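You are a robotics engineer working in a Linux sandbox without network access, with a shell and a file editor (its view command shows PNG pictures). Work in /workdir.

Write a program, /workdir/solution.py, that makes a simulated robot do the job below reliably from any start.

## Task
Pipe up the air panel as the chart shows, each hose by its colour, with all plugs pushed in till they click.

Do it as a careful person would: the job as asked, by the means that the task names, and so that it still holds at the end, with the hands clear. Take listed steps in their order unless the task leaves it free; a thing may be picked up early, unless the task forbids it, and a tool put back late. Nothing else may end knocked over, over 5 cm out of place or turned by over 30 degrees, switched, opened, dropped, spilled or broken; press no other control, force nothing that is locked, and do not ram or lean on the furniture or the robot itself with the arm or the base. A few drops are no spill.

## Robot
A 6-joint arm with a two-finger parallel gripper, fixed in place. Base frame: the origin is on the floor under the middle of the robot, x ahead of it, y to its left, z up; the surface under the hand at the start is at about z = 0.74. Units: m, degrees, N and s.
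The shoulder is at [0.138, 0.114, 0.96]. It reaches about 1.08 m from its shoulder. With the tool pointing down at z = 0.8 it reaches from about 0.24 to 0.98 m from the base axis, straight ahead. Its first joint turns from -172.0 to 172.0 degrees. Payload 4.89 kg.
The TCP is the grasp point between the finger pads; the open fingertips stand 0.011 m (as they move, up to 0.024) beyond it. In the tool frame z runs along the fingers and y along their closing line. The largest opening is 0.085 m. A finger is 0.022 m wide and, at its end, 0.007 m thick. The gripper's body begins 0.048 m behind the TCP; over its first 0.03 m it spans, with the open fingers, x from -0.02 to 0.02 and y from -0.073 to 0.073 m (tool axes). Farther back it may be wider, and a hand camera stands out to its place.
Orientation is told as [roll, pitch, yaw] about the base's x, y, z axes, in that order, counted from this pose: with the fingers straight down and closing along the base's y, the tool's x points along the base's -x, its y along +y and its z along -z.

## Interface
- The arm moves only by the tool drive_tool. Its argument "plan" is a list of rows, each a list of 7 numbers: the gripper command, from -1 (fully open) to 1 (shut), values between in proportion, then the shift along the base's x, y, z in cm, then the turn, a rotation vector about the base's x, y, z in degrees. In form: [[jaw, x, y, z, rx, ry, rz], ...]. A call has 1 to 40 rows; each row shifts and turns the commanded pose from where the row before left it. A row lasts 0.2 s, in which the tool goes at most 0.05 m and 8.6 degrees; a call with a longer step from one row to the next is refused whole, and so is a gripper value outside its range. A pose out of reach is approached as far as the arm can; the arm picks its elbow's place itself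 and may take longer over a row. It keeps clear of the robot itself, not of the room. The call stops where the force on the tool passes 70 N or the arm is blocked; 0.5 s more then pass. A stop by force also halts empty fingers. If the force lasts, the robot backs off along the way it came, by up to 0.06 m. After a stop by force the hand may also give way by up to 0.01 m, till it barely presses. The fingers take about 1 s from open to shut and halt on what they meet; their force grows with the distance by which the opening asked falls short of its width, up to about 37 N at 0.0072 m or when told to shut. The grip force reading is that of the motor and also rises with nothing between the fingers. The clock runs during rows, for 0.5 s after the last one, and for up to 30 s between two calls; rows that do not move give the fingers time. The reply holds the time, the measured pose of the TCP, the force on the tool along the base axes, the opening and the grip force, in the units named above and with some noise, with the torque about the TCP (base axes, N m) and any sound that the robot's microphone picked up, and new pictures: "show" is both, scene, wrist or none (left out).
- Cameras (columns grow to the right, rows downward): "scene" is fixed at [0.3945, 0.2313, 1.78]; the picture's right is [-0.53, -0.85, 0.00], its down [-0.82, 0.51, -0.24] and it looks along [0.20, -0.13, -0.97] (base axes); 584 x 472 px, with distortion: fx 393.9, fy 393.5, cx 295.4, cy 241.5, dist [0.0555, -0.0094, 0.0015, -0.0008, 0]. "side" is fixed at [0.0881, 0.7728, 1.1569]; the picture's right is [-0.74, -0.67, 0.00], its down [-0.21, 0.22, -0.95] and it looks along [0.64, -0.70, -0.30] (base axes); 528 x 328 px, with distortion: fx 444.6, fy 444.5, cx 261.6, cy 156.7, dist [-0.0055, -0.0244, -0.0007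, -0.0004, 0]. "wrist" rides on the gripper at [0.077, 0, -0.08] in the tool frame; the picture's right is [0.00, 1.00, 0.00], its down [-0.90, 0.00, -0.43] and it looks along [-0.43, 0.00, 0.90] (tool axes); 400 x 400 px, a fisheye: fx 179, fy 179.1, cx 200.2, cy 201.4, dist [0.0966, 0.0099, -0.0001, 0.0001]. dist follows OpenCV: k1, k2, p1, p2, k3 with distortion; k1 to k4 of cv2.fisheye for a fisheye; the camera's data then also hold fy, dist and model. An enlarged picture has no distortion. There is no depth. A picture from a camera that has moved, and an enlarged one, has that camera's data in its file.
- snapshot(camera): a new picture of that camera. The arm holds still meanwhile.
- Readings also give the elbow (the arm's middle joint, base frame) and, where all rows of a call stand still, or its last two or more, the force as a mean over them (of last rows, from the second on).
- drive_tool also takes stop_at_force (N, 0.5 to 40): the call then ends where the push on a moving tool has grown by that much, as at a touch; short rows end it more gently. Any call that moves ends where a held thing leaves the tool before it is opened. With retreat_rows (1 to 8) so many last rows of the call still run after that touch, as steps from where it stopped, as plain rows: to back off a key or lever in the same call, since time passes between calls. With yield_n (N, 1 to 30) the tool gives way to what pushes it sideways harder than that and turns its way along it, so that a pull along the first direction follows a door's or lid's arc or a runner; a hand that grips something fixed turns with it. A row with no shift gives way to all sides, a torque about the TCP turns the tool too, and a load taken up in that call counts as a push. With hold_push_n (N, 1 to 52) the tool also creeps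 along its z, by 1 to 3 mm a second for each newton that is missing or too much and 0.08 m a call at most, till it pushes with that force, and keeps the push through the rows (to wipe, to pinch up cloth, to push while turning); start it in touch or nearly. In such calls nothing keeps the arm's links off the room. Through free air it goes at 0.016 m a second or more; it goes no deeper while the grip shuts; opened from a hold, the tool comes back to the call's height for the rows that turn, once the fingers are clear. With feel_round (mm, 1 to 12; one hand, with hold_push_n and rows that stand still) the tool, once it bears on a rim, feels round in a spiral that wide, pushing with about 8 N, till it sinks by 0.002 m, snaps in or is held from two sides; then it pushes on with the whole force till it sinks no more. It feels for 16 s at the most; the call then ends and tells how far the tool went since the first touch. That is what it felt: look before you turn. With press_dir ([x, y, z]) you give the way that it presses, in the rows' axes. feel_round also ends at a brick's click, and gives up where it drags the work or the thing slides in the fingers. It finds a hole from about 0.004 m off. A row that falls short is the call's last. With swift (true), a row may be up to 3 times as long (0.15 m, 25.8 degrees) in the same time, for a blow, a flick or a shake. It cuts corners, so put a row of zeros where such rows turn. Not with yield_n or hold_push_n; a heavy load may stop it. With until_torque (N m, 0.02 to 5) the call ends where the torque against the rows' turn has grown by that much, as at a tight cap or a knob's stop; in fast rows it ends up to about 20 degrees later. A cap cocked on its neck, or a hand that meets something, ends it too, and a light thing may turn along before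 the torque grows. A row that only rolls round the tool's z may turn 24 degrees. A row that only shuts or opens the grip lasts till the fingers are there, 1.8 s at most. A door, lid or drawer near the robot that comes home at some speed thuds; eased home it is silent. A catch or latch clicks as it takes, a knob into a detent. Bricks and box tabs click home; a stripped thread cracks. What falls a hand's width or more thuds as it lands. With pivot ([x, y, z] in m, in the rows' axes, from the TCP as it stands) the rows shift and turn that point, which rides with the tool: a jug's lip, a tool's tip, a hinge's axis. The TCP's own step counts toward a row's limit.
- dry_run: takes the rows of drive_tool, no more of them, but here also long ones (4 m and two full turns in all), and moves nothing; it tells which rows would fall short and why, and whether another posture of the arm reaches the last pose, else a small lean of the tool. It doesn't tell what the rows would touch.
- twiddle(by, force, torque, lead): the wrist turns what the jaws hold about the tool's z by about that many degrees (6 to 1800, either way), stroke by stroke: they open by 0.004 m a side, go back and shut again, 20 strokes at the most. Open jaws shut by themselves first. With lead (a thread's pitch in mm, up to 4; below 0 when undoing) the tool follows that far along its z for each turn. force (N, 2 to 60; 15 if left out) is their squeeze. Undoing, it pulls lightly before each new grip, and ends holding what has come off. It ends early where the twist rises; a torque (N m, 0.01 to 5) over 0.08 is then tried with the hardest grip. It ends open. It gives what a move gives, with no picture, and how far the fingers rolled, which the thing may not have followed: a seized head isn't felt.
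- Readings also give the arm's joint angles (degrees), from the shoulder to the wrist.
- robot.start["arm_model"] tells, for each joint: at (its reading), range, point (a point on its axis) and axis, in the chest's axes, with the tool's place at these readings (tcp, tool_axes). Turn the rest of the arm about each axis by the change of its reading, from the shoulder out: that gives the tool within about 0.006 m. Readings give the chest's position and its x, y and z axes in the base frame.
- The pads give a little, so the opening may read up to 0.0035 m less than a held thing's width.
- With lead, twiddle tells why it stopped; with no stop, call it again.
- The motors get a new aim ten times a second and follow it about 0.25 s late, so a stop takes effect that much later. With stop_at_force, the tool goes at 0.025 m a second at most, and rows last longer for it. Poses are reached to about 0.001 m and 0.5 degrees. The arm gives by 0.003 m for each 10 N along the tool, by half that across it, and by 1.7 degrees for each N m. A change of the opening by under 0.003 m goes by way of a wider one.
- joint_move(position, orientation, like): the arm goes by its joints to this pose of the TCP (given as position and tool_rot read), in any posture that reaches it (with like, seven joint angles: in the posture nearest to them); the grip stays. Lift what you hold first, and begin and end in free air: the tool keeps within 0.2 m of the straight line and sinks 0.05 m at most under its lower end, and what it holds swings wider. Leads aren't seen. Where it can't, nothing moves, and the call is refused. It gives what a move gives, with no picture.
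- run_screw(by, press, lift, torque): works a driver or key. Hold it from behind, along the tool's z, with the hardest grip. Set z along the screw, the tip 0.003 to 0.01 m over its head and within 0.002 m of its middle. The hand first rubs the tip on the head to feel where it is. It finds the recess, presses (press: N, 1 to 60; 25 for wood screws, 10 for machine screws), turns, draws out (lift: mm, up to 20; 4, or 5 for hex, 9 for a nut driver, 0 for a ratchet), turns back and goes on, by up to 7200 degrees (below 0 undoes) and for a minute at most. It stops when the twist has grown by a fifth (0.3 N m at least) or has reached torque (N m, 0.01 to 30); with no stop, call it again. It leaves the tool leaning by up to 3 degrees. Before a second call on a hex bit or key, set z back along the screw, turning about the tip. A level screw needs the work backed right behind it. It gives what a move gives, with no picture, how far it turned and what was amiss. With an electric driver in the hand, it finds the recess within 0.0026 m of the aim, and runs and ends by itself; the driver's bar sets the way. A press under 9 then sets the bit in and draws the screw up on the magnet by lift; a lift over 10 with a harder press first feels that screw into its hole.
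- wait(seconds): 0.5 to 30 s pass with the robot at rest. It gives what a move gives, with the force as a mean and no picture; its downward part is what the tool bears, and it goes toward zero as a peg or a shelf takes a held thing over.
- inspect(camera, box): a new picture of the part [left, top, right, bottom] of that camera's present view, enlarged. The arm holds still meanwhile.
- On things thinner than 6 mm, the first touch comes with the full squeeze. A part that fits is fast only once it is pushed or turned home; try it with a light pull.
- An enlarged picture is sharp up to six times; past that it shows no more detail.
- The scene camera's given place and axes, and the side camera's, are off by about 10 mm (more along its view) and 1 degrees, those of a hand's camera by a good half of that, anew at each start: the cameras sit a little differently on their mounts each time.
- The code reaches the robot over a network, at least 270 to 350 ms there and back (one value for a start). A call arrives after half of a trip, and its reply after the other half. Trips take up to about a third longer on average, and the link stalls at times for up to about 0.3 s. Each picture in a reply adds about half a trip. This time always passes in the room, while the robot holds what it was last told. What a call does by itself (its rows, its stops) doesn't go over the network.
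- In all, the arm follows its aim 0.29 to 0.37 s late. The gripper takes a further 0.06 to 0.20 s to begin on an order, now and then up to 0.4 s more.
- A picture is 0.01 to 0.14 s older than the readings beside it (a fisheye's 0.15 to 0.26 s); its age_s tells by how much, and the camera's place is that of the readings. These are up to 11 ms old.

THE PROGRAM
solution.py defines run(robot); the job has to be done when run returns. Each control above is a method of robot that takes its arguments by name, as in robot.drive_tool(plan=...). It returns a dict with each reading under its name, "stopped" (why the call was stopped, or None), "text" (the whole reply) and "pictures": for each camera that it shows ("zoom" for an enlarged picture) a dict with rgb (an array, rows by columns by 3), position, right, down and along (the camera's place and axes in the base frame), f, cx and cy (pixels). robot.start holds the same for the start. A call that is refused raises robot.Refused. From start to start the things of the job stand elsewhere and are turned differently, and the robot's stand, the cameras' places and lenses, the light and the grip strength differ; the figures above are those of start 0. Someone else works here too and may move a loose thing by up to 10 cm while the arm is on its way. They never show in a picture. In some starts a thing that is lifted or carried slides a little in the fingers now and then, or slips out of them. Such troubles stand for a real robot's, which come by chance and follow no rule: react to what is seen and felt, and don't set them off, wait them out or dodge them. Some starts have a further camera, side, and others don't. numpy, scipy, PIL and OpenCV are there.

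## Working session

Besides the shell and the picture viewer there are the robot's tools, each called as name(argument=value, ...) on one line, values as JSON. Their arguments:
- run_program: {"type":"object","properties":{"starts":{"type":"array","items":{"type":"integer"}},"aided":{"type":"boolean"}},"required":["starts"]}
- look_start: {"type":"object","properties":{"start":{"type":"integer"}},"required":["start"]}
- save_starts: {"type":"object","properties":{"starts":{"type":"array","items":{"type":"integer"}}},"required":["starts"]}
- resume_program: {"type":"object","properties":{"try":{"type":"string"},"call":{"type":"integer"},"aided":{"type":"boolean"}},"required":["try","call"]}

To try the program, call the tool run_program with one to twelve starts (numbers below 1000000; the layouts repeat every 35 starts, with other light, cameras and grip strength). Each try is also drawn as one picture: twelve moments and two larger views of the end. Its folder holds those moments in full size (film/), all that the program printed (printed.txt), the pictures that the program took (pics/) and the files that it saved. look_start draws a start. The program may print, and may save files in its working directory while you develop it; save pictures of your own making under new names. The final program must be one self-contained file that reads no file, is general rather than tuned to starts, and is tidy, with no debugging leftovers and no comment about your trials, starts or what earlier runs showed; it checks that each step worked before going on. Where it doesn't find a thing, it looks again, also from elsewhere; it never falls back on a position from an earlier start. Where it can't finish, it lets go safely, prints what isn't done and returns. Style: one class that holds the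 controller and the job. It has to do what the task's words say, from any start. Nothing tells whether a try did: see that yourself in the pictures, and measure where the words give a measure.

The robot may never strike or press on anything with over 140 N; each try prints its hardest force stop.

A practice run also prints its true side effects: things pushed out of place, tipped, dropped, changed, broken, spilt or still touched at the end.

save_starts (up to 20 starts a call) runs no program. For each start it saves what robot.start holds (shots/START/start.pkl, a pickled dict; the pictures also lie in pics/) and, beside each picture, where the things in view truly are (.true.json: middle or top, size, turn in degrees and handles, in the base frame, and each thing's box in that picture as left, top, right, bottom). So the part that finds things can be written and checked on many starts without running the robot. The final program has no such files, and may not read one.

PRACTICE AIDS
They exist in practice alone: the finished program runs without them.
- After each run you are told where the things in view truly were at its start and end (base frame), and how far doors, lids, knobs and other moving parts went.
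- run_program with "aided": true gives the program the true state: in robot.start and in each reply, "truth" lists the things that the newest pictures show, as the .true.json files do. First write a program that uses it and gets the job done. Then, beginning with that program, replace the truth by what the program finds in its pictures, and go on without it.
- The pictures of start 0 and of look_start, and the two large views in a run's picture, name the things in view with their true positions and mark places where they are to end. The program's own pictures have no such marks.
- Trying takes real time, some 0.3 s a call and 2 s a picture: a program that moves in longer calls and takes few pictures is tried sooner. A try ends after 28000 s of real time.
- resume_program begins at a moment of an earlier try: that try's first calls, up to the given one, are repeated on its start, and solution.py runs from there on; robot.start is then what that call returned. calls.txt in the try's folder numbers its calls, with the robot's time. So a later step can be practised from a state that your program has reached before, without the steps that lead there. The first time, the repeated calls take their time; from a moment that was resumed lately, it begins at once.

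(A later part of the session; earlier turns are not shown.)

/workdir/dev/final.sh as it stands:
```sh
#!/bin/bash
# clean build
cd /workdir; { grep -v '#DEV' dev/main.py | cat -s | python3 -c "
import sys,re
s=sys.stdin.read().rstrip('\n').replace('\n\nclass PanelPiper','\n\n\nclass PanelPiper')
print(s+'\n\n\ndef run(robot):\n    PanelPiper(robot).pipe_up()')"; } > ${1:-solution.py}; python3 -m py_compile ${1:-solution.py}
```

```bash
cd /workdir/dev && ./final.sh && cp ../solution.py solution_final_v13.py; sed -n 1,420p main.py
```

```text
"""Pipes up the air panel: finds the sockets, traces the hoses and plugs them in."""
from collections import namedtuple
from itertools import combinations, permutations

import cv2
import numpy as np
from scipy import ndimage
from scipy.optimize import least_squares
from scipy.spatial.transform import Rotation

# The panel frame has its origin on the table under the mouth of port P, x into
# the sockets, y along the row of sockets and z up. Lengths are in metres.
PORTS = {"STOP OUT": 0.245, "STOP IN": 0.170, "P": 0.0, "1": -0.042, "2": -0.084,
         "3": -0.126, "4": -0.168, "5": -0.210, "VAC": -0.290, "LIFT UP": -0.365,
         "LIFT DOWN": -0.470}
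PORT_HEIGHT = 0.040
AIR_OUTLET = np.array([-0.003, 0.082, 0.02])
TABLE_EDGE, TABLE_END = -0.29, 0.475
TABLE_HEIGHT = 0.74
# A wall stands to the right of the table; the forearm clears it with the wrist left of this.
RIGHT_LIMIT = -0.54

# The chart: each hose from left to right. The red one comes fixed to the AIR unit.
CHART = {"red": [("AIR", "P")],
         "black": [("STOP OUT", "2"), ("STOP IN", "1")],
         "blue": [("3", "LIFT DOWN"), ("5", "LIFT UP")],
         "white": [("4", "VAC")]}
HOSE_LENGTH = {"red": 0.25, "black": 0.458, "blue": 0.458, "white": 0.26}
COLOURS = {port: colour for colour, hoses in CHART.items() for hose in hoses for port in hose}
MATES = {a: b for hoses in CHART.values() for hose in hoses for a, b in permutations(hose)}
SHORT = ("red", "white")
# The long spans are closed last, so that they do not come to lie over loose plugs.
Half = namedtuple("Half", "middle outermost ports")
LEFT = Half(0.12, "STOP OUT", ["STOP IN", "STOP OUT", "P", "1", "2"])
RIGHT = Half(-0.31, "LIFT DOWN", ["LIFT UP", "LIFT DOWN", "VAC", "4", "5", "3"])
STAGES = [(LEFT, LEFT.ports[:3])] + 4 * [(RIGHT, RIGHT.ports), (LEFT, LEFT.ports)]

# A plug, measured from the middle of its sleeve.
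PLUG_RADIUS, SLEEVE_LENGTH = 0.007, 0.021
COLLAR, NOSE, TAIL = 0.0185, 0.028, 0.019
# How it looks from above: a layer, a stretch along it and one across it (mm), and a weight.
PLUG_PATTERN = [("own", (-8, 8), (-5, 5), 0.1), ("any", (-8, 8), (-5, 5), 0.375),
                ("own", (-8, 8), (-11, -9), -0.08), ("own", (-8, 8), (9, 11), -0.08),
                ("own", (-15, -13), (-5, 5), -0.22), ("metal", (13, 23), (-1, 1), 0.28),
                ("hose", (-28, -22), (0, 0), 0.19), ("hose", (-42, -30), (0, 0), 0.125),
                ("hose", (32, 40), (0, 0), -0.04)]
# For a plug in a port: the mix of red, green and blue that shows its sleeve, and where that begins.
SLEEVES = {"red": ((1, -1, 0), 0.008), "black": ((0, -1, 0), 0.008),
           "blue": ((-1, 0, 1), 0.008), "white": ((0, 1, 0), 0.0068)}

FINGERS_DOWN = np.diag([-1.0, 1.0, -1.0])
CAMERA_IN_TOOL = np.array([0.077, 0.0, -0.08])
FINGERTIP = 0.0244
FULL_OPENING, PLUG_OPENING, HOSE_OPENING = 0.085, 0.021, 0.011
# The arm: where its first two axes meet, the links of its wrist and the length of the rest.
SHOULDER = np.array([0.06, 0.0, 0.96])
WRIST_ASIDE, WRIST_AHEAD, WRIST_TO_TCP, ARM_LENGTH = 0.134, 0.1, 0.242, 0.817
CARRY_HEIGHT = 0.068
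X, Y, Z = np.eye(3)
CELL = 0.001
HOSE_STEP = 0.004
# A hose that rises to a port looks longer from above, by about this much.
RISE = 0.017
# The cost at which a traced way is no hose at all.
LOST_WAY = 50.0

Plug = namedtuple("Plug", "colour centre heading score")
Way = namedtuple("Way", "cost points headings")
Grip = namedtuple("Grip", "shift depth pitch roll")
LooseEnd = namedtuple("LooseEnd", "plug way anchor goals")


class PanelPiper:
    """The controller of the arm and the job it does."""

    def __init__(self, robot):
        self.robot = robot
        self.reply = robot.start
        self.origin = np.zeros(3)
        self.heading = 0.0
        self.camera_error = np.zeros(6)
        self.jaw = -1.0
        self.aim, self.angles = np.zeros(3), np.zeros(3)
        self.adopt_pose()
        self.lens = robot.start["pictures"]["wrist"]
        self.lens_axes = self.camera_axes(self.lens) @ self.rotation(self.angles)
        self.reading_bias = (self.aim + self.rotation(self.angles) @ CAMERA_IN_TOOL
                             - self.lens["position"])
        self.seated = {"AIR"}
        self.gaps, self.first_gaps = {}, {}
        self.astray = {}
        self.pairings = {}
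        self.mishaps = []
        self.leans = {}
        self.outline = self.hand_outline()

    # ---------------------------------------------------------------- frames

    @staticmethod
    def rotation(angles):
        """The tool's axes, as columns, for [pitch, roll, yaw] in degrees, turned in that order."""
        return Rotation.from_euler("yxz", angles, degrees=True).as_matrix() @ FINGERS_DOWN

    @staticmethod
    def spin(degrees):
        return Rotation.from_euler("z", degrees, degrees=True).as_matrix()

    def to_base(self, points):
        return np.asarray(points) @ self.spin(self.heading).T + self.origin

    def to_panel(self, points):
        return (np.asarray(points) - self.origin) @ self.spin(self.heading)

    @staticmethod
    def mouth(port):
        return np.array([0.0, PORTS[port], PORT_HEIGHT])

    # ---------------------------------------------------------------- motion

    def tcp(self):
        """The measured place of the TCP in the panel frame."""
        return self.to_panel(self.reply["position"] - self.reading_bias)

    def measured_angles(self):
        angles = Rotation.from_euler("xyz", self.reply["tool_rot"], degrees=True).as_euler("yxz", degrees=True)
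        return angles - 360 * np.round((angles - self.angles) / 360)

    def adopt_pose(self):
        """Takes the measured pose as the commanded one."""
        self.aim, self.angles = np.array(self.reply["position"], float), self.measured_angles()

    def path(self, poses, step):
        """The commanded (place, angles) in the base frame, from now through these poses."""
        path = [(self.aim, self.angles)]
        for place, lean in poses:
            start, goal = path[-1], (self.to_base(place) + self.reading_bias, np.add(lean, self.heading * Z))
            count = int(max(np.linalg.norm(goal[0] - start[0]) / step, np.abs(goal[1] - start[1]).sum() / 8)) + 1
            path += zip(*(np.linspace(a, b, count + 1)[1:] for a, b in zip(start, goal)))
        return path

    def rows(self, path):
        return [[self.jaw, *(100 * (after[0] - before[0])).tolist(),
                 *Rotation.from_matrix(self.rotation(after[1]) @ self.rotation(before[1]).T)
                 .as_rotvec(degrees=True).tolist()] for before, after in zip(path, path[1:])]

    def swing(self, wrist):
        """The angle of the arm's first joint with the wrist at a place."""
        ahead, left, _ = self.to_base(wrist) - SHOULDER
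        return np.degrees(np.arctan2(left, ahead) - np.arcsin(WRIST_ASIDE / np.hypot(ahead, left))) - self.heading

    def reaches(self, pose, spare=0.01):
        """Whether the arm is long enough for a pose."""
        wrist = self.withdrawn(pose, WRIST_TO_TCP)[0]
        aside = self.spin(self.swing(wrist)) @ Y
        back = np.cross(aside, pose[0] - wrist)
        span = wrist - self.to_panel(SHOULDER) - WRIST_ASIDE * aside + WRIST_AHEAD * back / np.linalg.norm(back)
        return np.linalg.norm(span) < ARM_LENGTH - spare

    def within_reach(self, place, angles):
        """The nearest pose at the same height that the arm reaches with ease."""
        place = np.maximum(place, [-np.inf, RIGHT_LIMIT, 0])
        inward = (self.to_panel(SHOULDER) - place) * [1, 1, 0]
        while not self.reaches((place, angles), 0.02):
            place = place + 0.01 * inward
        return place, angles

    def move(self, *poses, step=0.04, **options):
        """Goes through the poses and comes to rest; False if the arm stopped or fell short."""
        path = self.path(poses, step)
        path += path[-1:] * 2
        for first in range(0, len(path) - 1, 40):
            part = path[first:first + 41]
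            self.reply = self.robot.drive_tool(plan=self.rows(part), **options)
            self.aim, self.angles = part[-1]
            if "on the row's line" in self.reply["text"]:
                places, angles = (ndimage.zoom(np.array(values), (20, 1), order=1) for values in zip(*part))
                nearest = np.linalg.norm(places - self.reply["position"], axis=1).argmin()
                self.aim, self.angles = places[nearest], angles[nearest]
                return False
            if self.reply["stopped"] or np.linalg.norm(self.reply["position"] - self.aim) > 0.006:
                self.adopt_pose()
                return False
        print("   d", np.round(1000 * (self.reply["position"] - self.aim), 1), np.round(self.measured_angles() - self.angles, 1))  #DEV
        # What the commanded pose has drifted by is taken out bit by bit.
        self.aim = self.aim + 0.35 * (self.reply["position"] - self.aim)
        self.angles = self.angles + 0.35 * (self.measured_angles() - self.angles)
        return True

    def withdrawn(self, pose, distance):
        """The pose that lies this far back along the fingers."""
        return pose[0] - distance * self.rotation(pose[1])[:, 2], pose[1]

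    def present_pose(self):
        return self.to_panel(self.aim - self.reading_bias), self.angles - self.heading * Z

    def set_opening(self, width):
        self.jaw = 1.0 - 2.0 * width / FULL_OPENING
        self.reply = self.robot.drive_tool(plan=[[self.jaw, 0, 0, 0, 0, 0, 0]])

    # --------------------------------------------------------------- cameras

    @staticmethod
    def camera_axes(picture):
        return np.array([picture["right"], picture["down"], picture["along"]], float)

    def corrected(self, picture, error):
        """A picture of the hand camera with the error of its mount taken out."""
        axes = self.camera_axes(picture)
        right, down, along = Rotation.from_rotvec(error[3:]).as_matrix().T @ axes
        return dict(picture, position=picture["position"] + error[:3] @ axes,
                    right=right, down=down, along=along)

    def project(self, picture, points):
        """Pixels at which a picture shows points of the panel frame."""
        seen = (self.to_base(points) - picture["position"]) @ self.camera_axes(picture).T
        depth = np.maximum(seen[..., 2:], 1e-6)
        flat = seen[..., :2] / depth
        radius = np.linalg.norm(flat, axis=-1, keepdims=True) + 1e-12
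        if picture.get("model") == "fisheye":
            angle = np.arctan(radius)
            flat = flat / radius * angle * np.polyval([*picture["dist"][::-1], 1.0], angle ** 2)
        elif picture.get("model") == "radial":
            flat = flat * np.polyval([picture["dist"][1], picture["dist"][0], 1.0],
                                     np.minimum(radius, 1.5) ** 2)
        return flat * [picture["f"], picture.get("fy", picture["f"])] + [picture["cx"], picture["cy"]]

    def rectify(self, pictures, grid):
        """The colours that the pictures show at a grid of points; NaN where unseen."""
        image = np.full(grid.shape, np.nan, np.float32)
        best = np.zeros(grid.shape[:2])
        for picture in pictures:
            pixels = self.project(picture, grid).astype(np.float32)
            size = np.array(picture["rgb"].shape[1::-1]) - 1
            inside = np.minimum(pixels, size - pixels).min(axis=-1)
            colours = cv2.remap(picture["rgb"], pixels[..., 0], pixels[..., 1], cv2.INTER_LINEAR)
            better = inside > best
            image[better], best[better] = colours[better], inside[better]
        return image

    @staticmethod
    def grid(centre, down, across, half_down, half_across, cell):
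        """Points of a rectangle, as rows by columns by 3."""
        rows, columns = (np.arange(-round(half / cell), round(half / cell) + 1) * cell
                         for half in (half_down, half_across))
        return centre + rows[:, None, None] * down + columns[None, :, None] * across

    def zoom(self, points):
        """An enlarged picture of the hand camera that covers these points, as it is given."""
        tool = self.rotation(self.measured_angles())
        right, down, along = self.lens_axes @ tool.T
        place = self.reply["position"] - self.reading_bias + tool @ CAMERA_IN_TOOL
        view = dict(self.lens, position=place, right=right, down=down, along=along)
        pixels = self.project(self.corrected(view, self.camera_error), points).reshape(-1, 2)
        size = np.array(self.lens["rgb"].shape[1::-1])
        low = np.clip(pixels.min(axis=0), 0, size - 30)
        high = np.clip(pixels.max(axis=0), low + 30, size)
        box = [int(value) for value in (*low, *high)]
        return self.robot.inspect(camera="wrist", box=box)["pictures"]["zoom"]

    def look(self, points):
        return self.corrected(self.zoom(points), self.camera_error)

    def place_camera(self, place, angles):
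        """Brings the hand camera to a place, or as near to it as the arm reaches."""
        return self.move(self.within_reach(place - self.rotation(angles) @ CAMERA_IN_TOOL, angles))

    # ------------------------------------------------------------- the panel

    def match_sockets(self, pictures, centre, reach, turns, cell):
        """Sets the panel frame to where the row of brass sockets shows best.

        Returns how many of the sockets show there.
        """
        grid = self.grid(np.array([*centre[:2], PORT_HEIGHT]), X, Y, *reach, cell)
        image = self.rectify(pictures, grid)
        red, green, blue = np.moveaxis(np.nan_to_num(image) + 8, -1, 0)
        warmth = np.log(np.minimum(red, green) / blue)
        warmth = np.maximum(warmth, np.median(warmth[red > 8]))
        brass = (ndimage.gaussian_filter(warmth, 0.004 / cell)
                 - ndimage.gaussian_filter(warmth, 0.012 / cell))
        brass = np.tanh(brass / 0.08).astype(np.float32)
        along = np.array(list(PORTS.values()))
        best = (-np.inf,)
        for turn in turns:
            offsets = np.outer(along, self.spin(turn)[:2, 1]) / cell
            shifted = [cv2.warpAffine(brass, np.array([[1, 0, -column], [0, 1, -row]]),
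                                      brass.shape[::-1]) for row, column in offsets]
            total = sum(shifted)
            peak = np.unravel_index(np.argmax(total), total.shape)
            if total[peak] > best[0]:
                best = (total[peak], grid[peak], turn, sum(s[peak] > 0.25 for s in shifted))
        _, place, turn, count = best
        self.origin = self.to_base(place - PORT_HEIGHT * Z)
        self.heading += turn
        return count

    def find_bores(self, picture, reach):
        """Pixels of the bores that show near where they are expected, by port."""
        cell = 0.0004
        radius = np.linalg.norm(self.grid(np.zeros(3), Z, Y, 0.0068, 0.0068, cell), axis=-1)
        template = np.clip((radius - 0.0030) / 0.0008 + 0.5, 0, 1).astype(np.float32)
        disc = (radius < 0.0068).astype(np.float32)
        found = {}
        for port in PORTS:
            grid = self.grid(self.mouth(port), Z, Y, reach + 0.007, reach + 0.007, cell)
            image = self.rectify([picture], grid)
            if np.isnan(image[tuple(np.array(grid.shape[:2]) // 2)]).any():
                continue
            shade = np.nan_to_num(image[..., 0] - 0.5 * image[..., 2])
            match = np.nan_to_num(cv2.matchTemplate(shade, template, cv2.TM_CCOEFF_NORMED, mask=disc),
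                                  posinf=0)
            match[ndimage.maximum_filter(np.isnan(image[..., 0]), len(disc))
                  [len(disc) // 2:, len(disc) // 2:][:len(match), :len(match)]] = 0
            if match.max() < 0.8:
                continue
            weight = np.maximum(match - 0.85 * match.max(), 0)
            row, column = np.array(ndimage.center_of_mass(weight)) + len(disc) // 2
            found[port] = self.project(picture, grid[0, 0] + cell * (row * Z + column * Y))
        return found

    def adjust(self, sightings):
        """Fits the panel frame and the camera's mount to the bores seen; gives the miss in pixels."""
        def misses(values):
            self.camera_error, self.origin, self.heading = values[:6], values[6:9], np.degrees(values[9])
            errors = [self.project(self.corrected(picture, self.camera_error), self.mouth(port)) - pixel
                      for picture, bores in sightings for port, pixel in bores.items()]
            return np.r_[np.ravel(errors), values[:3] / 0.02, values[3:6] / 0.03]

        guess = np.r_[self.camera_error, self.origin, np.radians(self.heading)]
        fit = least_squares(misses, guess, x_scale=1e-3, loss="soft_l1", f_scale=0.5)
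        return float(np.percentile(np.abs(misses(fit.x)[:-6]), 90))

    def calibrate(self):
        """Measures the panel from near by, and with it the hand camera's own place."""
        pictures = []
        for middle in (0.17, -0.11, -0.38):
            target = np.array([0.0, middle, PORT_HEIGHT])
            self.place_camera(target + [-0.23, 0, 0.15], [-35, 0, 0])
            pictures.append(self.zoom([target - 0.14 * Y, target + 0.14 * Y]))
        views = [self.corrected(picture, self.camera_error) for picture in pictures]
        if self.match_sockets(views, -0.11 * Y, (0.08, 0.46), np.arange(-4, 4.1, 0.25), 0.001) < 9:
            return False
        sightings = [(picture, self.find_bores(view, 0.012)) for picture, view in zip(pictures, views)]
        if sum(len(bores) for _, bores in sightings) < 8:
            return False
        self.adjust(sightings)
        target = np.array([0.0, -0.105, PORT_HEIGHT])
        for offset, angles in (([-0.16, -0.06, 0.13], [-25, 0, 35]),
                               ([-0.16, 0.07, 0.13], [-30, -30, -20]),
                               ([-0.16, 0.06, 0.13], [-25, 0, -55]),
                               ([-0.16, -0.07, 0.13], [-30, 30, 20])):
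            self.place_camera(target + offset, angles)
            picture = self.zoom([target - 0.085 * Y, target + 0.085 * Y])
            sightings.append((picture, self.find_bores(self.corrected(picture, self.camera_error), 0.012)))
            miss = self.adjust(sightings)
        print("calib", [len(b) for _, b in sightings], round(miss, 2), np.round(self.camera_error * 1000, 1), np.round(self.origin, 4), round(self.heading, 2))  #DEV
        return miss < 1.0 and sum(bool(bores) for _, bores in sightings) >= 6

    def find_panel(self):
        """Looks for the panel with the fixed camera, then with the hand camera from several places."""
        for side in (None, 0.2, -0.1, 0.45):
            self.origin, self.heading = TABLE_HEIGHT * Z, 0.0
            self.camera_error = np.zeros(6)
            if side is None:
                picture = self.robot.start["pictures"]["scene"]
            else:
                self.place_camera(np.array([0.45, side, 0.38]), [-20, 0, 0])
                picture = self.robot.snapshot(camera="wrist")["pictures"]["wrist"]
            count = self.match_sockets([picture], 0.7 * X, (0.5, 0.9), np.arange(-45, 45.1, 0.75), 0.003)
            if count >= 8 and self.calibrate():
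                return True
        return False

    # ------------------------------------------------------- plugs and hoses

    @staticmethod
    def ramp(values, low, high):
        return np.clip((values - low) / (high - low), 0, 1)

    def against_table(self, picture):
        """The picture as logarithms of its colours over those of the table around."""
        rgb = picture["rgb"]
        height = self.to_panel(picture["position"])[2]
        shrink = min(1.0, height / picture["f"] / 0.0022)
        small = cv2.resize(rgb, None, fx=shrink, fy=shrink, interpolation=cv2.INTER_AREA)
        corners = [[x, y, 0] for x, y in ((TABLE_EDGE, -0.8), (TABLE_EDGE, 0.6), (-0.005, 0.6), (-0.005, -0.8))]
        outline = self.project(picture, np.linspace(corners, np.roll(corners, -1, axis=0), 20, axis=1))
        on_table = cv2.fillPoly(np.zeros(small.shape[:2], np.uint8),
                                [np.clip(shrink * outline, -1e4, 1e4).reshape(-1, 2).astype(np.int32)], 1)
        padded, on_table = np.pad(small, ((15, 15), (15, 15), (0, 0))), np.pad(on_table, 15)
        # Black and white in turns leave a median as it is.
        padded[on_table == 0] = 255 * (np.indices(on_table.shape).sum(axis=0) % 2)[on_table == 0, None]
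        table = cv2.resize(cv2.medianBlur(padded, 31)[15:-15, 15:-15], rgb.shape[1::-1])
        ratios = np.log((rgb + np.float32(10)) / (table + np.float32(10)))
        # What is burnt out is whiter than it reads.
        burnt = (rgb.min(axis=-1) > 250) & (table[..., 2] < 245)
        ratios[burnt, 2] = np.maximum(ratios[burnt, 2], 0.18)
        return dict(picture, rgb=ratios)

    def colour_maps(self, pictures, centre, half_x, half_y):
        """How much each cell of a level rectangle looks like each hose colour, from 0 to 1."""
        grid = self.grid(np.asarray(centre), X, Y, half_x, half_y, CELL)
        ratios = self.rectify([self.against_table(picture) for picture in pictures], grid)
        red, green, blue = np.moveaxis(np.nan_to_num(ratios), -1, 0)
        maps = {"red": self.ramp(red - (green + blue) / 2, 0.15, 0.6),
                "blue": self.ramp(blue - red, 0.3, 0.75)}
        plain = (1 - np.maximum(maps["red"], maps["blue"])) ** 2
        maps["white"] = plain * self.ramp(blue, 0.01, 0.16) * self.ramp(blue - red, 0.04, 0.11)
        # Shadows keep the warm tint of the table; black and bare metal lack it.
        darkness, grey = -(red + green + blue) / 3, ndimage.gaussian_filter(blue - red, 0.001 / CELL)
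        maps["black"] = plain * self.ramp(darkness + 2 * grey, 0.45, 0.9) * self.ramp(darkness, 0.15, 0.35)
        # Right beside blue things a shadow lacks it too.
        solid = maps["black"] * np.maximum(1 - ndimage.maximum_filter(maps["blue"], 15), self.ramp(darkness, 0.9, 1.2))
        return dict(maps, things=np.max([maps["red"], maps["blue"], maps["white"], solid], axis=0),
                    lines=plain * self.ramp(darkness - ndimage.gaussian_filter(darkness, 0.004 / CELL), 0.07, 0.3),
                    metal=plain * (1 - maps["black"]) * self.ramp(grey, 0.04, 0.12),
                    corner=grid[0, 0, :2], level=centre[2], eye=self.to_panel(pictures[0]["position"]))

    @staticmethod
    def sample(maps, layer, points):
```

```bash
cd /workdir/dev && sed -n 420,800p main.py
```

```text
    def sample(maps, layer, points):
        """Values of a layer of the maps at level points."""
        cells = np.moveaxis((points - maps["corner"]) / CELL, -1, 0)
        return ndimage.map_coordinates(layer, cells, order=1)

    @staticmethod
    def direction(heading):
        return np.stack([np.cos(np.radians(heading)), np.sin(np.radians(heading))], axis=-1)

    def patch(self, maps, layer, centres, headings, along, across):
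        """Values of a layer on a rectangle that rides with a plug; its ranges are in millimetres."""
        ahead, aside = (0.001 * part.ravel() for part in np.meshgrid(
            np.arange(along[0], along[1] + 1, 2), np.arange(across[0], across[1] + 1, 2)))
        nose, left = (self.direction(np.asarray(headings) + turn)[..., None, :] for turn in (0, 90))
        return self.sample(maps, layer, centres[..., None, :] + ahead[:, None] * nose
                           + aside[:, None] * left)

    def layers(self, maps, colour):
        """Where a colour shows, where it shows or may be covered, where its hose may run, and metal."""
        covered = np.max([maps[other] for other in ("red", "blue", "black") if other != colour], axis=0)
        return {"own": maps[colour].copy(), "any": np.maximum(maps[colour], covered), "metal": maps["metal"],
                "hose": ndimage.maximum_filter(np.maximum(maps[colour], 0.5 * covered), 5)}

    def fit_plug(self, maps, layers, colour, centre, headings, reach, cell=CELL):
        """The plug that fits best near a place: a sleeve, metal at both ends, a hose behind."""
        centres = self.grid(centre[:2], X[:2], Y[:2], reach, reach, cell).reshape(-1, 1, 2)
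        shares = [self.patch(maps, layers[layer], centres, headings, along, across).mean(axis=-1)
                  for layer, along, across, _ in PLUG_PATTERN]
        score = sum(share * part[-1] for share, part in zip(shares, PLUG_PATTERN)) * self.ramp(shares[0], 0.1, 0.35)
        place, turn = np.unravel_index(np.argmax(score), score.shape)
        return Plug(colour, np.r_[centres[place, 0], maps["level"]], float(headings[turn]), score.max())

    def find_plugs(self, maps, colour):
        """What look like plugs of a colour on the table, the clearest first."""
        plugs, layers = [], self.layers(maps, colour)
        places = maps["corner"] + CELL * np.moveaxis(np.indices(maps[colour].shape), 0, -1)
        for port in self.seated & set(PORTS):
            seat = np.linalg.norm(places - self.flatten(maps, self.mouth(port) - COLLAR * X), axis=-1) < 0.016
            layers["own"][seat] = layers["any"][seat] = 0
        rest = layers["own"] * (places[..., 0] < -0.004) * (places[..., 0] > TABLE_EDGE - 0.01)
        for _ in range(12):
            blobs = ndimage.gaussian_filter(rest, 0.004 / CELL)
            peak = np.unravel_index(blobs.argmax(), blobs.shape)
            if blobs[peak] < 0.45:
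                break
            plug = self.fit_plug(maps, layers, colour, places[peak], np.arange(-180, 180, 10), 0.008, 0.002)
            plug = self.fit_plug(maps, layers, colour, plug.centre, plug.heading + np.arange(-8, 9, 2), 0.002)
            along, across = np.moveaxis((places - plug.centre[:2]) @ self.spin(plug.heading)[:2, :2], -1, 0)
            sleeve = (abs(along) < 0.013) & (abs(across) < 0.0075)
            rest[sleeve | (np.linalg.norm(places - places[peak], axis=-1) < 0.005)] = 0
            if plug.score > 0.68 and plug.centre[0] > TABLE_EDGE - 0.002:
                plugs.append(plug)
                layers["own"][sleeve] = layers["any"][sleeve] = 0
        return sorted(plugs, key=lambda plug: 0.02 * self.mishaps_at(plug.centre) - plug.score)

    @staticmethod
    def flatten(maps, point):
        """Where a point shows in the maps."""
        ray = point - maps["eye"]
        return (maps["eye"] + ray * (maps["level"] - maps["eye"][2]) / ray[2])[:2]

    @staticmethod
    def stroke(maps, points, width):
        """A layer that is 1 along a line through these points, so many cells wide."""
        layer = np.zeros(maps["things"].shape, np.uint8)
        cells = np.round((points - maps["corner"]) / CELL).astype(np.int32)
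        return cv2.polylines(layer, [cells[:, ::-1]], False, 1, width)

    def hose_map(self, maps, colour):
        """A layer that is 1 along the middle of the hoses of a colour, and less where they may be covered."""
        layers = [maps[colour]] + [0.25 * maps[other] for other in CHART] + [maps["lines"]] * (colour == "black")
        shown = ndimage.gaussian_filter(np.max(layers, axis=0), 0.001 / CELL)
        return 1 - (1 - shown / np.maximum(ndimage.maximum_filter(shown, 5), 0.35)) ** 2

    @staticmethod
    def prune(places, headings, costs):
        """The indices of the ways worth following: cheap, unlike each other and not all in one area."""
        order = np.argsort(costs)[:np.count_nonzero(costs < costs.min() + 20)]
        cells = np.c_[places[order] // 0.002, headings[order] % 360 // 8] @ [1e5, 1e2, 1]
        order = order[np.sort(np.unique(cells, return_index=True)[1])]
        areas = places[order] // 0.03 @ [1e2, 1]
        order, areas = order[np.argsort(areas, kind="stable")], np.sort(areas)
        rank_in_area = np.arange(len(order)) - np.searchsorted(areas, areas)
        return order[np.argsort(costs[order] + 0.03 * rank_in_area)[:700]]

    def trace(self, maps, on_hose, plugs, first):
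        """Follows the hose from one of the plugs, by a beam search for smooth ways.

        Gives the cheapest way of the hose's length to each plug, and last the cheapest to anywhere.
        """
        noses = np.array([plug.heading for plug in plugs])
        tails = np.array([self.flatten(maps, plug.centre - TAIL * self.spin(plug.heading) @ X)
                          for plug in plugs])
        rises = np.array([RISE * (plug.centre[2] == PORT_HEIGHT) for plug in plugs] + [0])
        lengths = HOSE_LENGTH[plugs[first].colour] + rises[first] + rises
        bends = np.array([0, -3, 3, -7, 7, -12, 12, -20, 20, -32, 32])
        places, headings, curls, total = tails[[first]], noses[[first]] + 180.0, np.zeros(1), np.zeros(1)
        steps, best = [], [(np.inf, 0, 0)] * len(lengths)
        for travelled in np.arange(HOSE_STEP, 1.08 * lengths.max(), HOSE_STEP):
            headings = (headings[:, None] + bends).ravel()
            places = np.repeat(places, len(bends), axis=0) + HOSE_STEP * self.direction(headings)
            fit = np.maximum(self.sample(maps, on_hose, places), 0.95 * (places[:, 0] < TABLE_EDGE))
            total = (total[:, None] + (bends / 40) ** 2 + ((bends - curls[:, None]) / 9) ** 2).ravel() + 2 * (1 - fit)
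            curls = (0.75 * curls[:, None] + 0.25 * bends).ravel()
            keep = self.prune(places, headings, total)
            places, headings, curls, total = places[keep], headings[keep], curls[keep], total[keep]
            steps.append((places, headings, keep // len(bends)))
            misfit = (np.linalg.norm(places[:, None] - tails, axis=-1) / 0.003
                      + 3 * (1 - np.cos(np.radians(headings[:, None] - noses))))
            costs = total[:, None] + np.pad(misfit, ((0, 0), (0, 1))) + ((travelled - lengths) / 0.015) ** 2
            best = [min(old, (new.min(), len(steps), new.argmin())) for old, new in zip(best, costs.T)]
        ways = []
        for cost, count, index in best:
            way = []
            for places, headings, parents in steps[count - 1::-1]:
                way.insert(0, (*places[index], headings[index]))
                index = parents[index]
            ways.append(Way(min(cost, LOST_WAY), np.array(way)[:, :2], np.array(way)[:, 2]))
        return ways

    def is_plug(self, maps, on_hose, plug, others):
        """Whether a plug shows clearly, or a hose leads from it to one of the others."""
        if plug.score > 0.88:
            return True
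        _, *ways, anywhere = self.trace(maps, on_hose, [plug] + [other for other in others if other is not plug], 0)
        return any(way.cost < min(anywhere.cost + 12, LOST_WAY) for way in ways)

    def hidden_end(self, maps, on_hose, ends, ports, ways):
        """A plug that does not show: it is where the hose runs to from an end that lacks a partner."""
        def cost(pair):
            hose = tuple(ports[end] for end in pair)
            against_chart = all(hose) * (-5 if hose in CHART[ends[0].colour] else 5)
            return min(ways[a][b].cost for a, b in permutations(pair)) + against_chart

        lonely = 0
        if len(ends) == 3:
            a, b = min(combinations(range(3), 2), key=cost)
            lonely, on_hose = 3 - a - b, on_hose - 0.15 * self.stroke(maps, ways[a][b].points, 7)
        way = self.trace(maps, on_hose, ends, lonely)[-1]
        centre = way.points[-1] + TAIL * self.direction(way.headings[-1])
        return Plug(ends[0].colour, np.r_[centre, PLUG_RADIUS], way.headings[-1], 0.0)

    def find_ends(self, maps, colour):
        """The ends of the hoses of a colour, the port of each (or None) and the ways between them."""
        count = 2 * len(CHART[colour])
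        ports = [port for hose in CHART[colour] for port in hose if port in self.seated]
        ends = [Plug(colour, AIR_OUTLET + TAIL * X if port == "AIR" else self.mouth(port) - COLLAR * X, 0.0, 1.0)
                for port in ports]
        ports += [None] * (count - len(ports))
        plugs, on_hose = self.find_plugs(maps, colour), self.hose_map(maps, colour)
        unmatched = [end for end, port in zip(ends, ports) if MATES[port] not in ports] + plugs
        for plug in plugs:
            if len(ends) < count and self.is_plug(maps, on_hose, plug, unmatched):
                ends.append(plug)
        ends = ends or plugs[:1]
        while True:
            ways = [self.trace(maps, on_hose, ends, first) for first in range(len(ends))]
            if len(ends) in (0, count):
                return ends, ports, ways
            ends.append(self.hidden_end(maps, on_hose, ends, ports, ways))

    def pair_up(self, ends, ways):
        """How hoses may join these ends, as (doubt, partner of each), the likeliest first.

        What earlier looks showed counts too, as far as the ends are known again by their places.
        """
        if len(ends) == 2:
            return [(0.0, [1, 0])]
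        # Ends i and j are partners in the pairing numbered (i xor j) - 1.
        pairings = np.arange(4) ^ np.arange(1, 4)[:, None]
        costs = np.array([[way.cost for way in row[:-1]] for row in ways])
        doubts = np.minimum(costs, costs.T)[np.arange(4), pairings].sum(axis=1) / 2
        doubts -= doubts.min()
        places = np.array([end.centre for end in ends])
        if ends[0].colour in self.pairings:
            earlier_places, earlier_doubts = self.pairings[ends[0].colour]
            orders = np.array(list(permutations(range(4))))
            gaps = np.linalg.norm(places - earlier_places[orders], axis=-1)
            moved = 30 * (np.minimum(gaps / 0.025, 1) ** 2).sum(axis=1, keepdims=True)
            recalled = (earlier_doubts[(orders[:, :1] ^ orders[:, 1:]) - 1] + moved - moved.min()).min(axis=0)
            doubts = np.maximum(doubts, 0.9 * recalled + 0.3 * doubts)
        self.pairings[ends[0].colour] = (places, doubts)
        return sorted(zip(doubts, pairings.tolist()))

    def note_move(self, plug, place):
        """Remembers where a plug was put, so that it is known again."""
        if plug.colour in self.pairings:
            places = self.pairings[plug.colour][0]
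            places[np.linalg.norm(places - plug.centre, axis=1).argmin()] = place

    # -------------------------------------------------------------- gripping

    @staticmethod
    def hand_outline():
        """Points on the outside of the hand at its ready opening, in the tool frame."""
        heights = np.arange(0, 0.151, 0.005)
        wide = np.interp(heights, [0, 0.038, 0.05, 0.065, 0.085], [0.018, 0.025, 0.037, 0.054, 0.066])
        thick = np.interp(heights, [0.045, 0.05], [0.011, 0.02])
        points = [(a * x, b * y, height) for x, y, height in zip(thick, wide, heights)
                  for a in (-1, 0, 1) for b in (-1, -0.5, 0.5, 1)]
        points += [(x, y, 0.11) for x in (-0.06, 0.065, 0.098) for y in (-0.025, 0, 0.025)]
        return np.array(points) * [1, 1, -1] + FINGERTIP * Z

    def hand_fits(self, pose):
        """Whether the arm reaches a pose, clear of the wall, the panel and the plugs in it."""
        x, y, z = (pose[0] + self.outline @ self.rotation(pose[1]).T).T
        hit = (x > 0) & (z < 0.007) | (x > 0.006) & (z < 0.082) | (x > 0.012) & (z < 0.12)
        for port, along in PORTS.items():
            front = -0.042 if port in self.seated else -0.003
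            hit |= (x > front) & (np.hypot(y - along, z - PORT_HEIGHT) < 0.012)
        return (not hit.any() and self.withdrawn(pose, 0.2)[0][1] > RIGHT_LIMIT
                and self.reaches(pose) and self.reaches(self.withdrawn(pose, 0.07), 0.003))

    def holding_pose(self, centre, heading, grip):
        """The pose of the TCP at which the fingers have a plug in this grip."""
        angles = np.array([grip.pitch, grip.roll, heading], float)
        return self.withdrawn((centre + grip.shift * self.spin(heading) @ X, angles),
                              FINGERTIP - grip.depth)

    def wrist_heading(self, place, heading):
        """A heading, counted so that the wrist can turn to it at this place."""
        middle = self.swing(place)
        return middle + np.clip((heading - middle + 180) % 360 - 180, -168, 168)

    def clutter(self, maps, centre, heading, along, across):
        """The share that things take of a strip on either side of an axis; ranges in millimetres."""
        return max(self.ramp(self.patch(maps, maps["things"], centre[:2], heading, along, side), 0.5, 0.9).mean()
                   for side in (across, (-across[1], -across[0])))

    def plan_grip(self, maps, plug, pitch, crowded=False):
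        """A firm grip on a plug that lies on the table, with room for the hand; or None.

        A crowded grip puts up with a hose beside the plug: the fingertips stay above it.
        """
        heading = self.wrist_heading(plug.centre, plug.heading)
        shifts = {shift: self.clutter(maps, plug.centre, heading, 1000 * shift + np.array([-11, 11]), (9, 15))
                  for shift in (-0.002, -0.005, 0.001)}
        for shift in sorted(shifts, key=shifts.get):
            free = shifts[shift] <= 0.025
            if not plug.score or not (free or crowded):
                break
            for roll in (0, 5, -5, 10, -10, 15, -15):
                tilt, lean = np.radians([abs(pitch), abs(roll)])
                depth = ((PLUG_RADIUS - 0.001 - 0.0125 * np.sin(lean)) / np.cos(lean)
                         - 0.011 * np.sin(tilt)) / np.cos(tilt)
                grip = Grip(shift, depth if free else min(depth, 0.0025), pitch, roll)
                if depth > 0.002 and self.hand_fits(self.holding_pose(plug.centre, heading, grip)):
                    print("clutter", round(shifts[shift], 2)) if not free else None  #DEV
                    return grip
        return None

    def grip_as_taken(self, centre, heading, grip):
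        """The grip that the fingers really have, from where the arm stood when they shut."""
        _, aside, along = self.rotation([grip.pitch, grip.roll, heading]).T
        shift, behind, _ = np.linalg.solve(np.c_[self.spin(heading) @ X, -along, aside], self.tcp() - centre)
        return grip._replace(shift=shift, depth=FINGERTIP - behind)

    def holds(self, low, high):
        return self.jaw > 0.99 and low < self.reply["opening"] < high

    def holds_plug(self):
        return self.holds(0.0105, 0.0165)

    def let_go(self):
        """Opens the fingers and takes them up out of the way."""
        self.set_opening(PLUG_OPENING)
        self.move(self.withdrawn(self.present_pose(), 0.07))

    def look_closely(self, place, heading):
        """Colour maps round a place on the table, seen from straight above."""
        self.place_camera(np.r_[place[:2], 0.24], [0, 0, self.wrist_heading(place, heading)])
        picture = self.look([place + self.spin(heading) @ [ahead, aside, 0]
                             for ahead in (-0.07, 0.07) for aside in (-0.07, 0.07)])
        keep('hover', self, pictures=[picture], place=place, plug_heading=heading)  #DEV
        return self.colour_maps([picture], place, 0.08, 0.08)

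    def take(self, pose, opening):
        """Lowers the open fingers to a pose and, if they get there, shuts them."""
        above = self.withdrawn(pose, 0.07)
        self.set_opening(opening)
        if self.move((above[0] + 0.03 * Z, above[1]), above):
            self.move(pose, step=0.005, stop_at_force=7)
            if self.tcp()[2] < pose[0][2] + 0.0025:
                self.set_opening(0)

    def mishaps_at(self, place):
        """How often something was tried in vain at this place."""
        return sum(np.linalg.norm(place[:2] - other[:2]) < 0.012 for other in self.mishaps)

    # ------------------------------------------------- moving plugs into the open

    def plan_hose_grip(self, maps, way):
        """The best hold on a hose, close behind its plug, as (index, spot, heading, grip); or None."""
        options = []
        for index in range(2, len(way.points) - 10):
            spot = np.r_[way.points[index], 0]
            heading = min((self.wrist_heading(spot, way.headings[index] + flip) for flip in (0, 180)), key=abs)
            clutter = self.clutter(maps, spot, heading, (-10, 10), (5, 11))
            if spot[0] < TABLE_EDGE + 0.015 or clutter > 0.25:
                continue
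            cost = index * HOSE_STEP + clutter + 0.06 * self.mishaps_at(spot)
            # Only next to the plug does the hose lie high enough for fingers that lean sideways.
            for roll in (0, 10, -10, 20, -20) if index < 5 else (0,):
                for pitch in (0, 12, -12, 22, -22) if abs(roll) < 20 else (0,):
                    raised = 0.012 * np.sin(np.radians([abs(pitch), abs(roll)])).sum() + 0.0002
                    options.append((cost + 0.001 * (abs(pitch) + abs(roll)),
                                    (index, spot, heading, Grip(0, -raised, pitch, roll))))
        holds = (hold for _, hold in sorted(options, key=lambda option: option[0]))
        return next((hold for hold in holds if self.hand_fits(self.holding_pose(*hold[1:]))), None)

    def plan_landing(self, maps, end, distance, index, spot, heading, grip):
        """Where to take that hold, for the plug to lie in the open at a distance from the panel; or None."""
        plug = end.plug
        source = np.r_[max(plug.centre[0], TABLE_EDGE), plug.centre[1]]
        lead = np.linalg.norm(source - spot[:2]) + source[0] - plug.centre[0]
        goals = self.grid(spot[:2], X[:2], Y[:2], 0.2, 0.2, 0.01).reshape(-1, 2)
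        span = np.linalg.norm(source - goals, axis=1)
        # A short end of hose carries the plug along stiffly, a long one tows it.
        limp = self.ramp(lead, 0.05, 0.15)
        landing = goals + (limp * lead * (source - goals) / np.maximum(span, 1e-6)[:, None]
                           + (1 - limp) * (plug.centre[:2] - spot[:2]))
        nose = NOSE * self.direction(plug.heading)
        own = self.stroke(maps, np.r_[[plug.centre[:2] + nose], end.way.points[:index + 10]], 17)
        room = ndimage.distance_transform_edt(maps["things"] * (1 - own) < 0.5) * CELL
        travel = np.linalg.norm(goals - spot[:2], axis=1)
        merit = (sum(np.minimum(self.sample(maps, room, place), wanted)
                     for place, wanted in ((landing, 0.035), (landing + nose, 0.02), (goals, 0.015)))
                 - 0.1 * travel - np.maximum(0.03 - travel, 0) - limp * np.maximum(lead + 0.04 - span, 0)
                 - 0.25 * np.maximum(landing[:, 0] + distance, 0) - np.maximum(landing[:, 0] + 0.08, 0)
                 - 2 * np.maximum(TABLE_EDGE + 0.05 - np.minimum(landing[:, 0], goals[:, 0] + 0.02), 0)
                 - 2 * np.maximum(np.maximum(landing[:, 1], goals[:, 1] - 0.04) + 0.09 - TABLE_END, 0))
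        if not end.goals:
            # Hoses that run side by side are told apart by their lengths once one is drawn along.
            bunch = end.way.points[min(index + 20, len(end.way.points) - 1)]
            merit += 0.3 * np.minimum(np.linalg.norm(goals - bunch, axis=1) - np.linalg.norm(spot[:2] - bunch), 0.09)
        if end.anchor is not None:
            slack = (len(end.way.points) - index) * HOSE_STEP - 0.05
            merit -= 5 * np.maximum(np.linalg.norm(goals - end.anchor[:2] + TAIL * X[:2], axis=1) - slack, 0)
        for best in np.argsort(-merit)[:300]:
            if self.hand_fits(self.holding_pose(np.r_[goals[best], 0], heading, grip)):
                print("tug", index, spot.round(3), round(heading), grip[2:], "->", goals[best].round(3), "plug to", landing[best].round(3), merit[best].round(3))  #DEV
                return np.r_[goals[best], 0]
        return None

    def slacken(self, start):
        """Goes some way back to where a pull began, or what it drew taut would ride up with the fingers."""
        here, angles = self.present_pose()
        share = 0.035 / max(np.linalg.norm(start - here), 0.035)
        self.move((here + share * (start - here), angles), step=0.01, stop_at_force=5)

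    def clear_plug(self, maps, end, distance):
        """Moves a plug by its hose into the open, if possible at least so far from the panel."""
        hold = self.plan_hose_grip(maps, end.way)
        goal = hold and self.plan_landing(maps, end, distance, *hold)
        if goal is None:
            return
        index, spot, heading, grip = hold
        self.mishaps.append(spot)
        close = self.look_closely(spot + PLUG_RADIUS * Z, heading)
        aside = np.arange(-0.01, 0.0101, 0.0005)
        spots = spot + np.outer(aside, self.spin(heading) @ Y)
        shown = self.patch(close, close[end.plug.colour], spots[:, :2], heading, (-6, 6), (-2, 2)).mean(axis=-1)
        if shown.max() < 0.4:
            return
        places = [spots[np.argmax(shown - 30 * abs(aside))]]
        self.take(self.holding_pose(places[0], heading, grip), HOSE_OPENING)
        if self.holds(0.0005, 0.008):
            # A plug that may lie under a hose is drawn out before it is lifted.
            behind = places[0] + 0.05 * self.spin(end.way.headings[index]) @ X
            if (self.clutter(maps, end.plug.centre, end.plug.heading, (-26, 30), (9, 13)) > 0.02
                    and behind[0] > TABLE_EDGE + 0.02 and self.hand_fits(self.holding_pose(behind, heading, grip))):
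                places.append(behind)
            route = [place + 0.004 * Z for place in places] + [places[-1] + 0.03 * Z, goal + 0.03 * Z, goal + 0.004 * Z]
            if self.move(*(self.holding_pose(place, heading, grip) for place in route), step=0.01, stop_at_force=5):
                self.note_move(end.plug, end.plug.centre + goal - spot)
            else:
                self.slacken(self.holding_pose(route[0], heading, grip)[0])
        self.let_go()

    # ----------------------------------------------------------- plugging in
```

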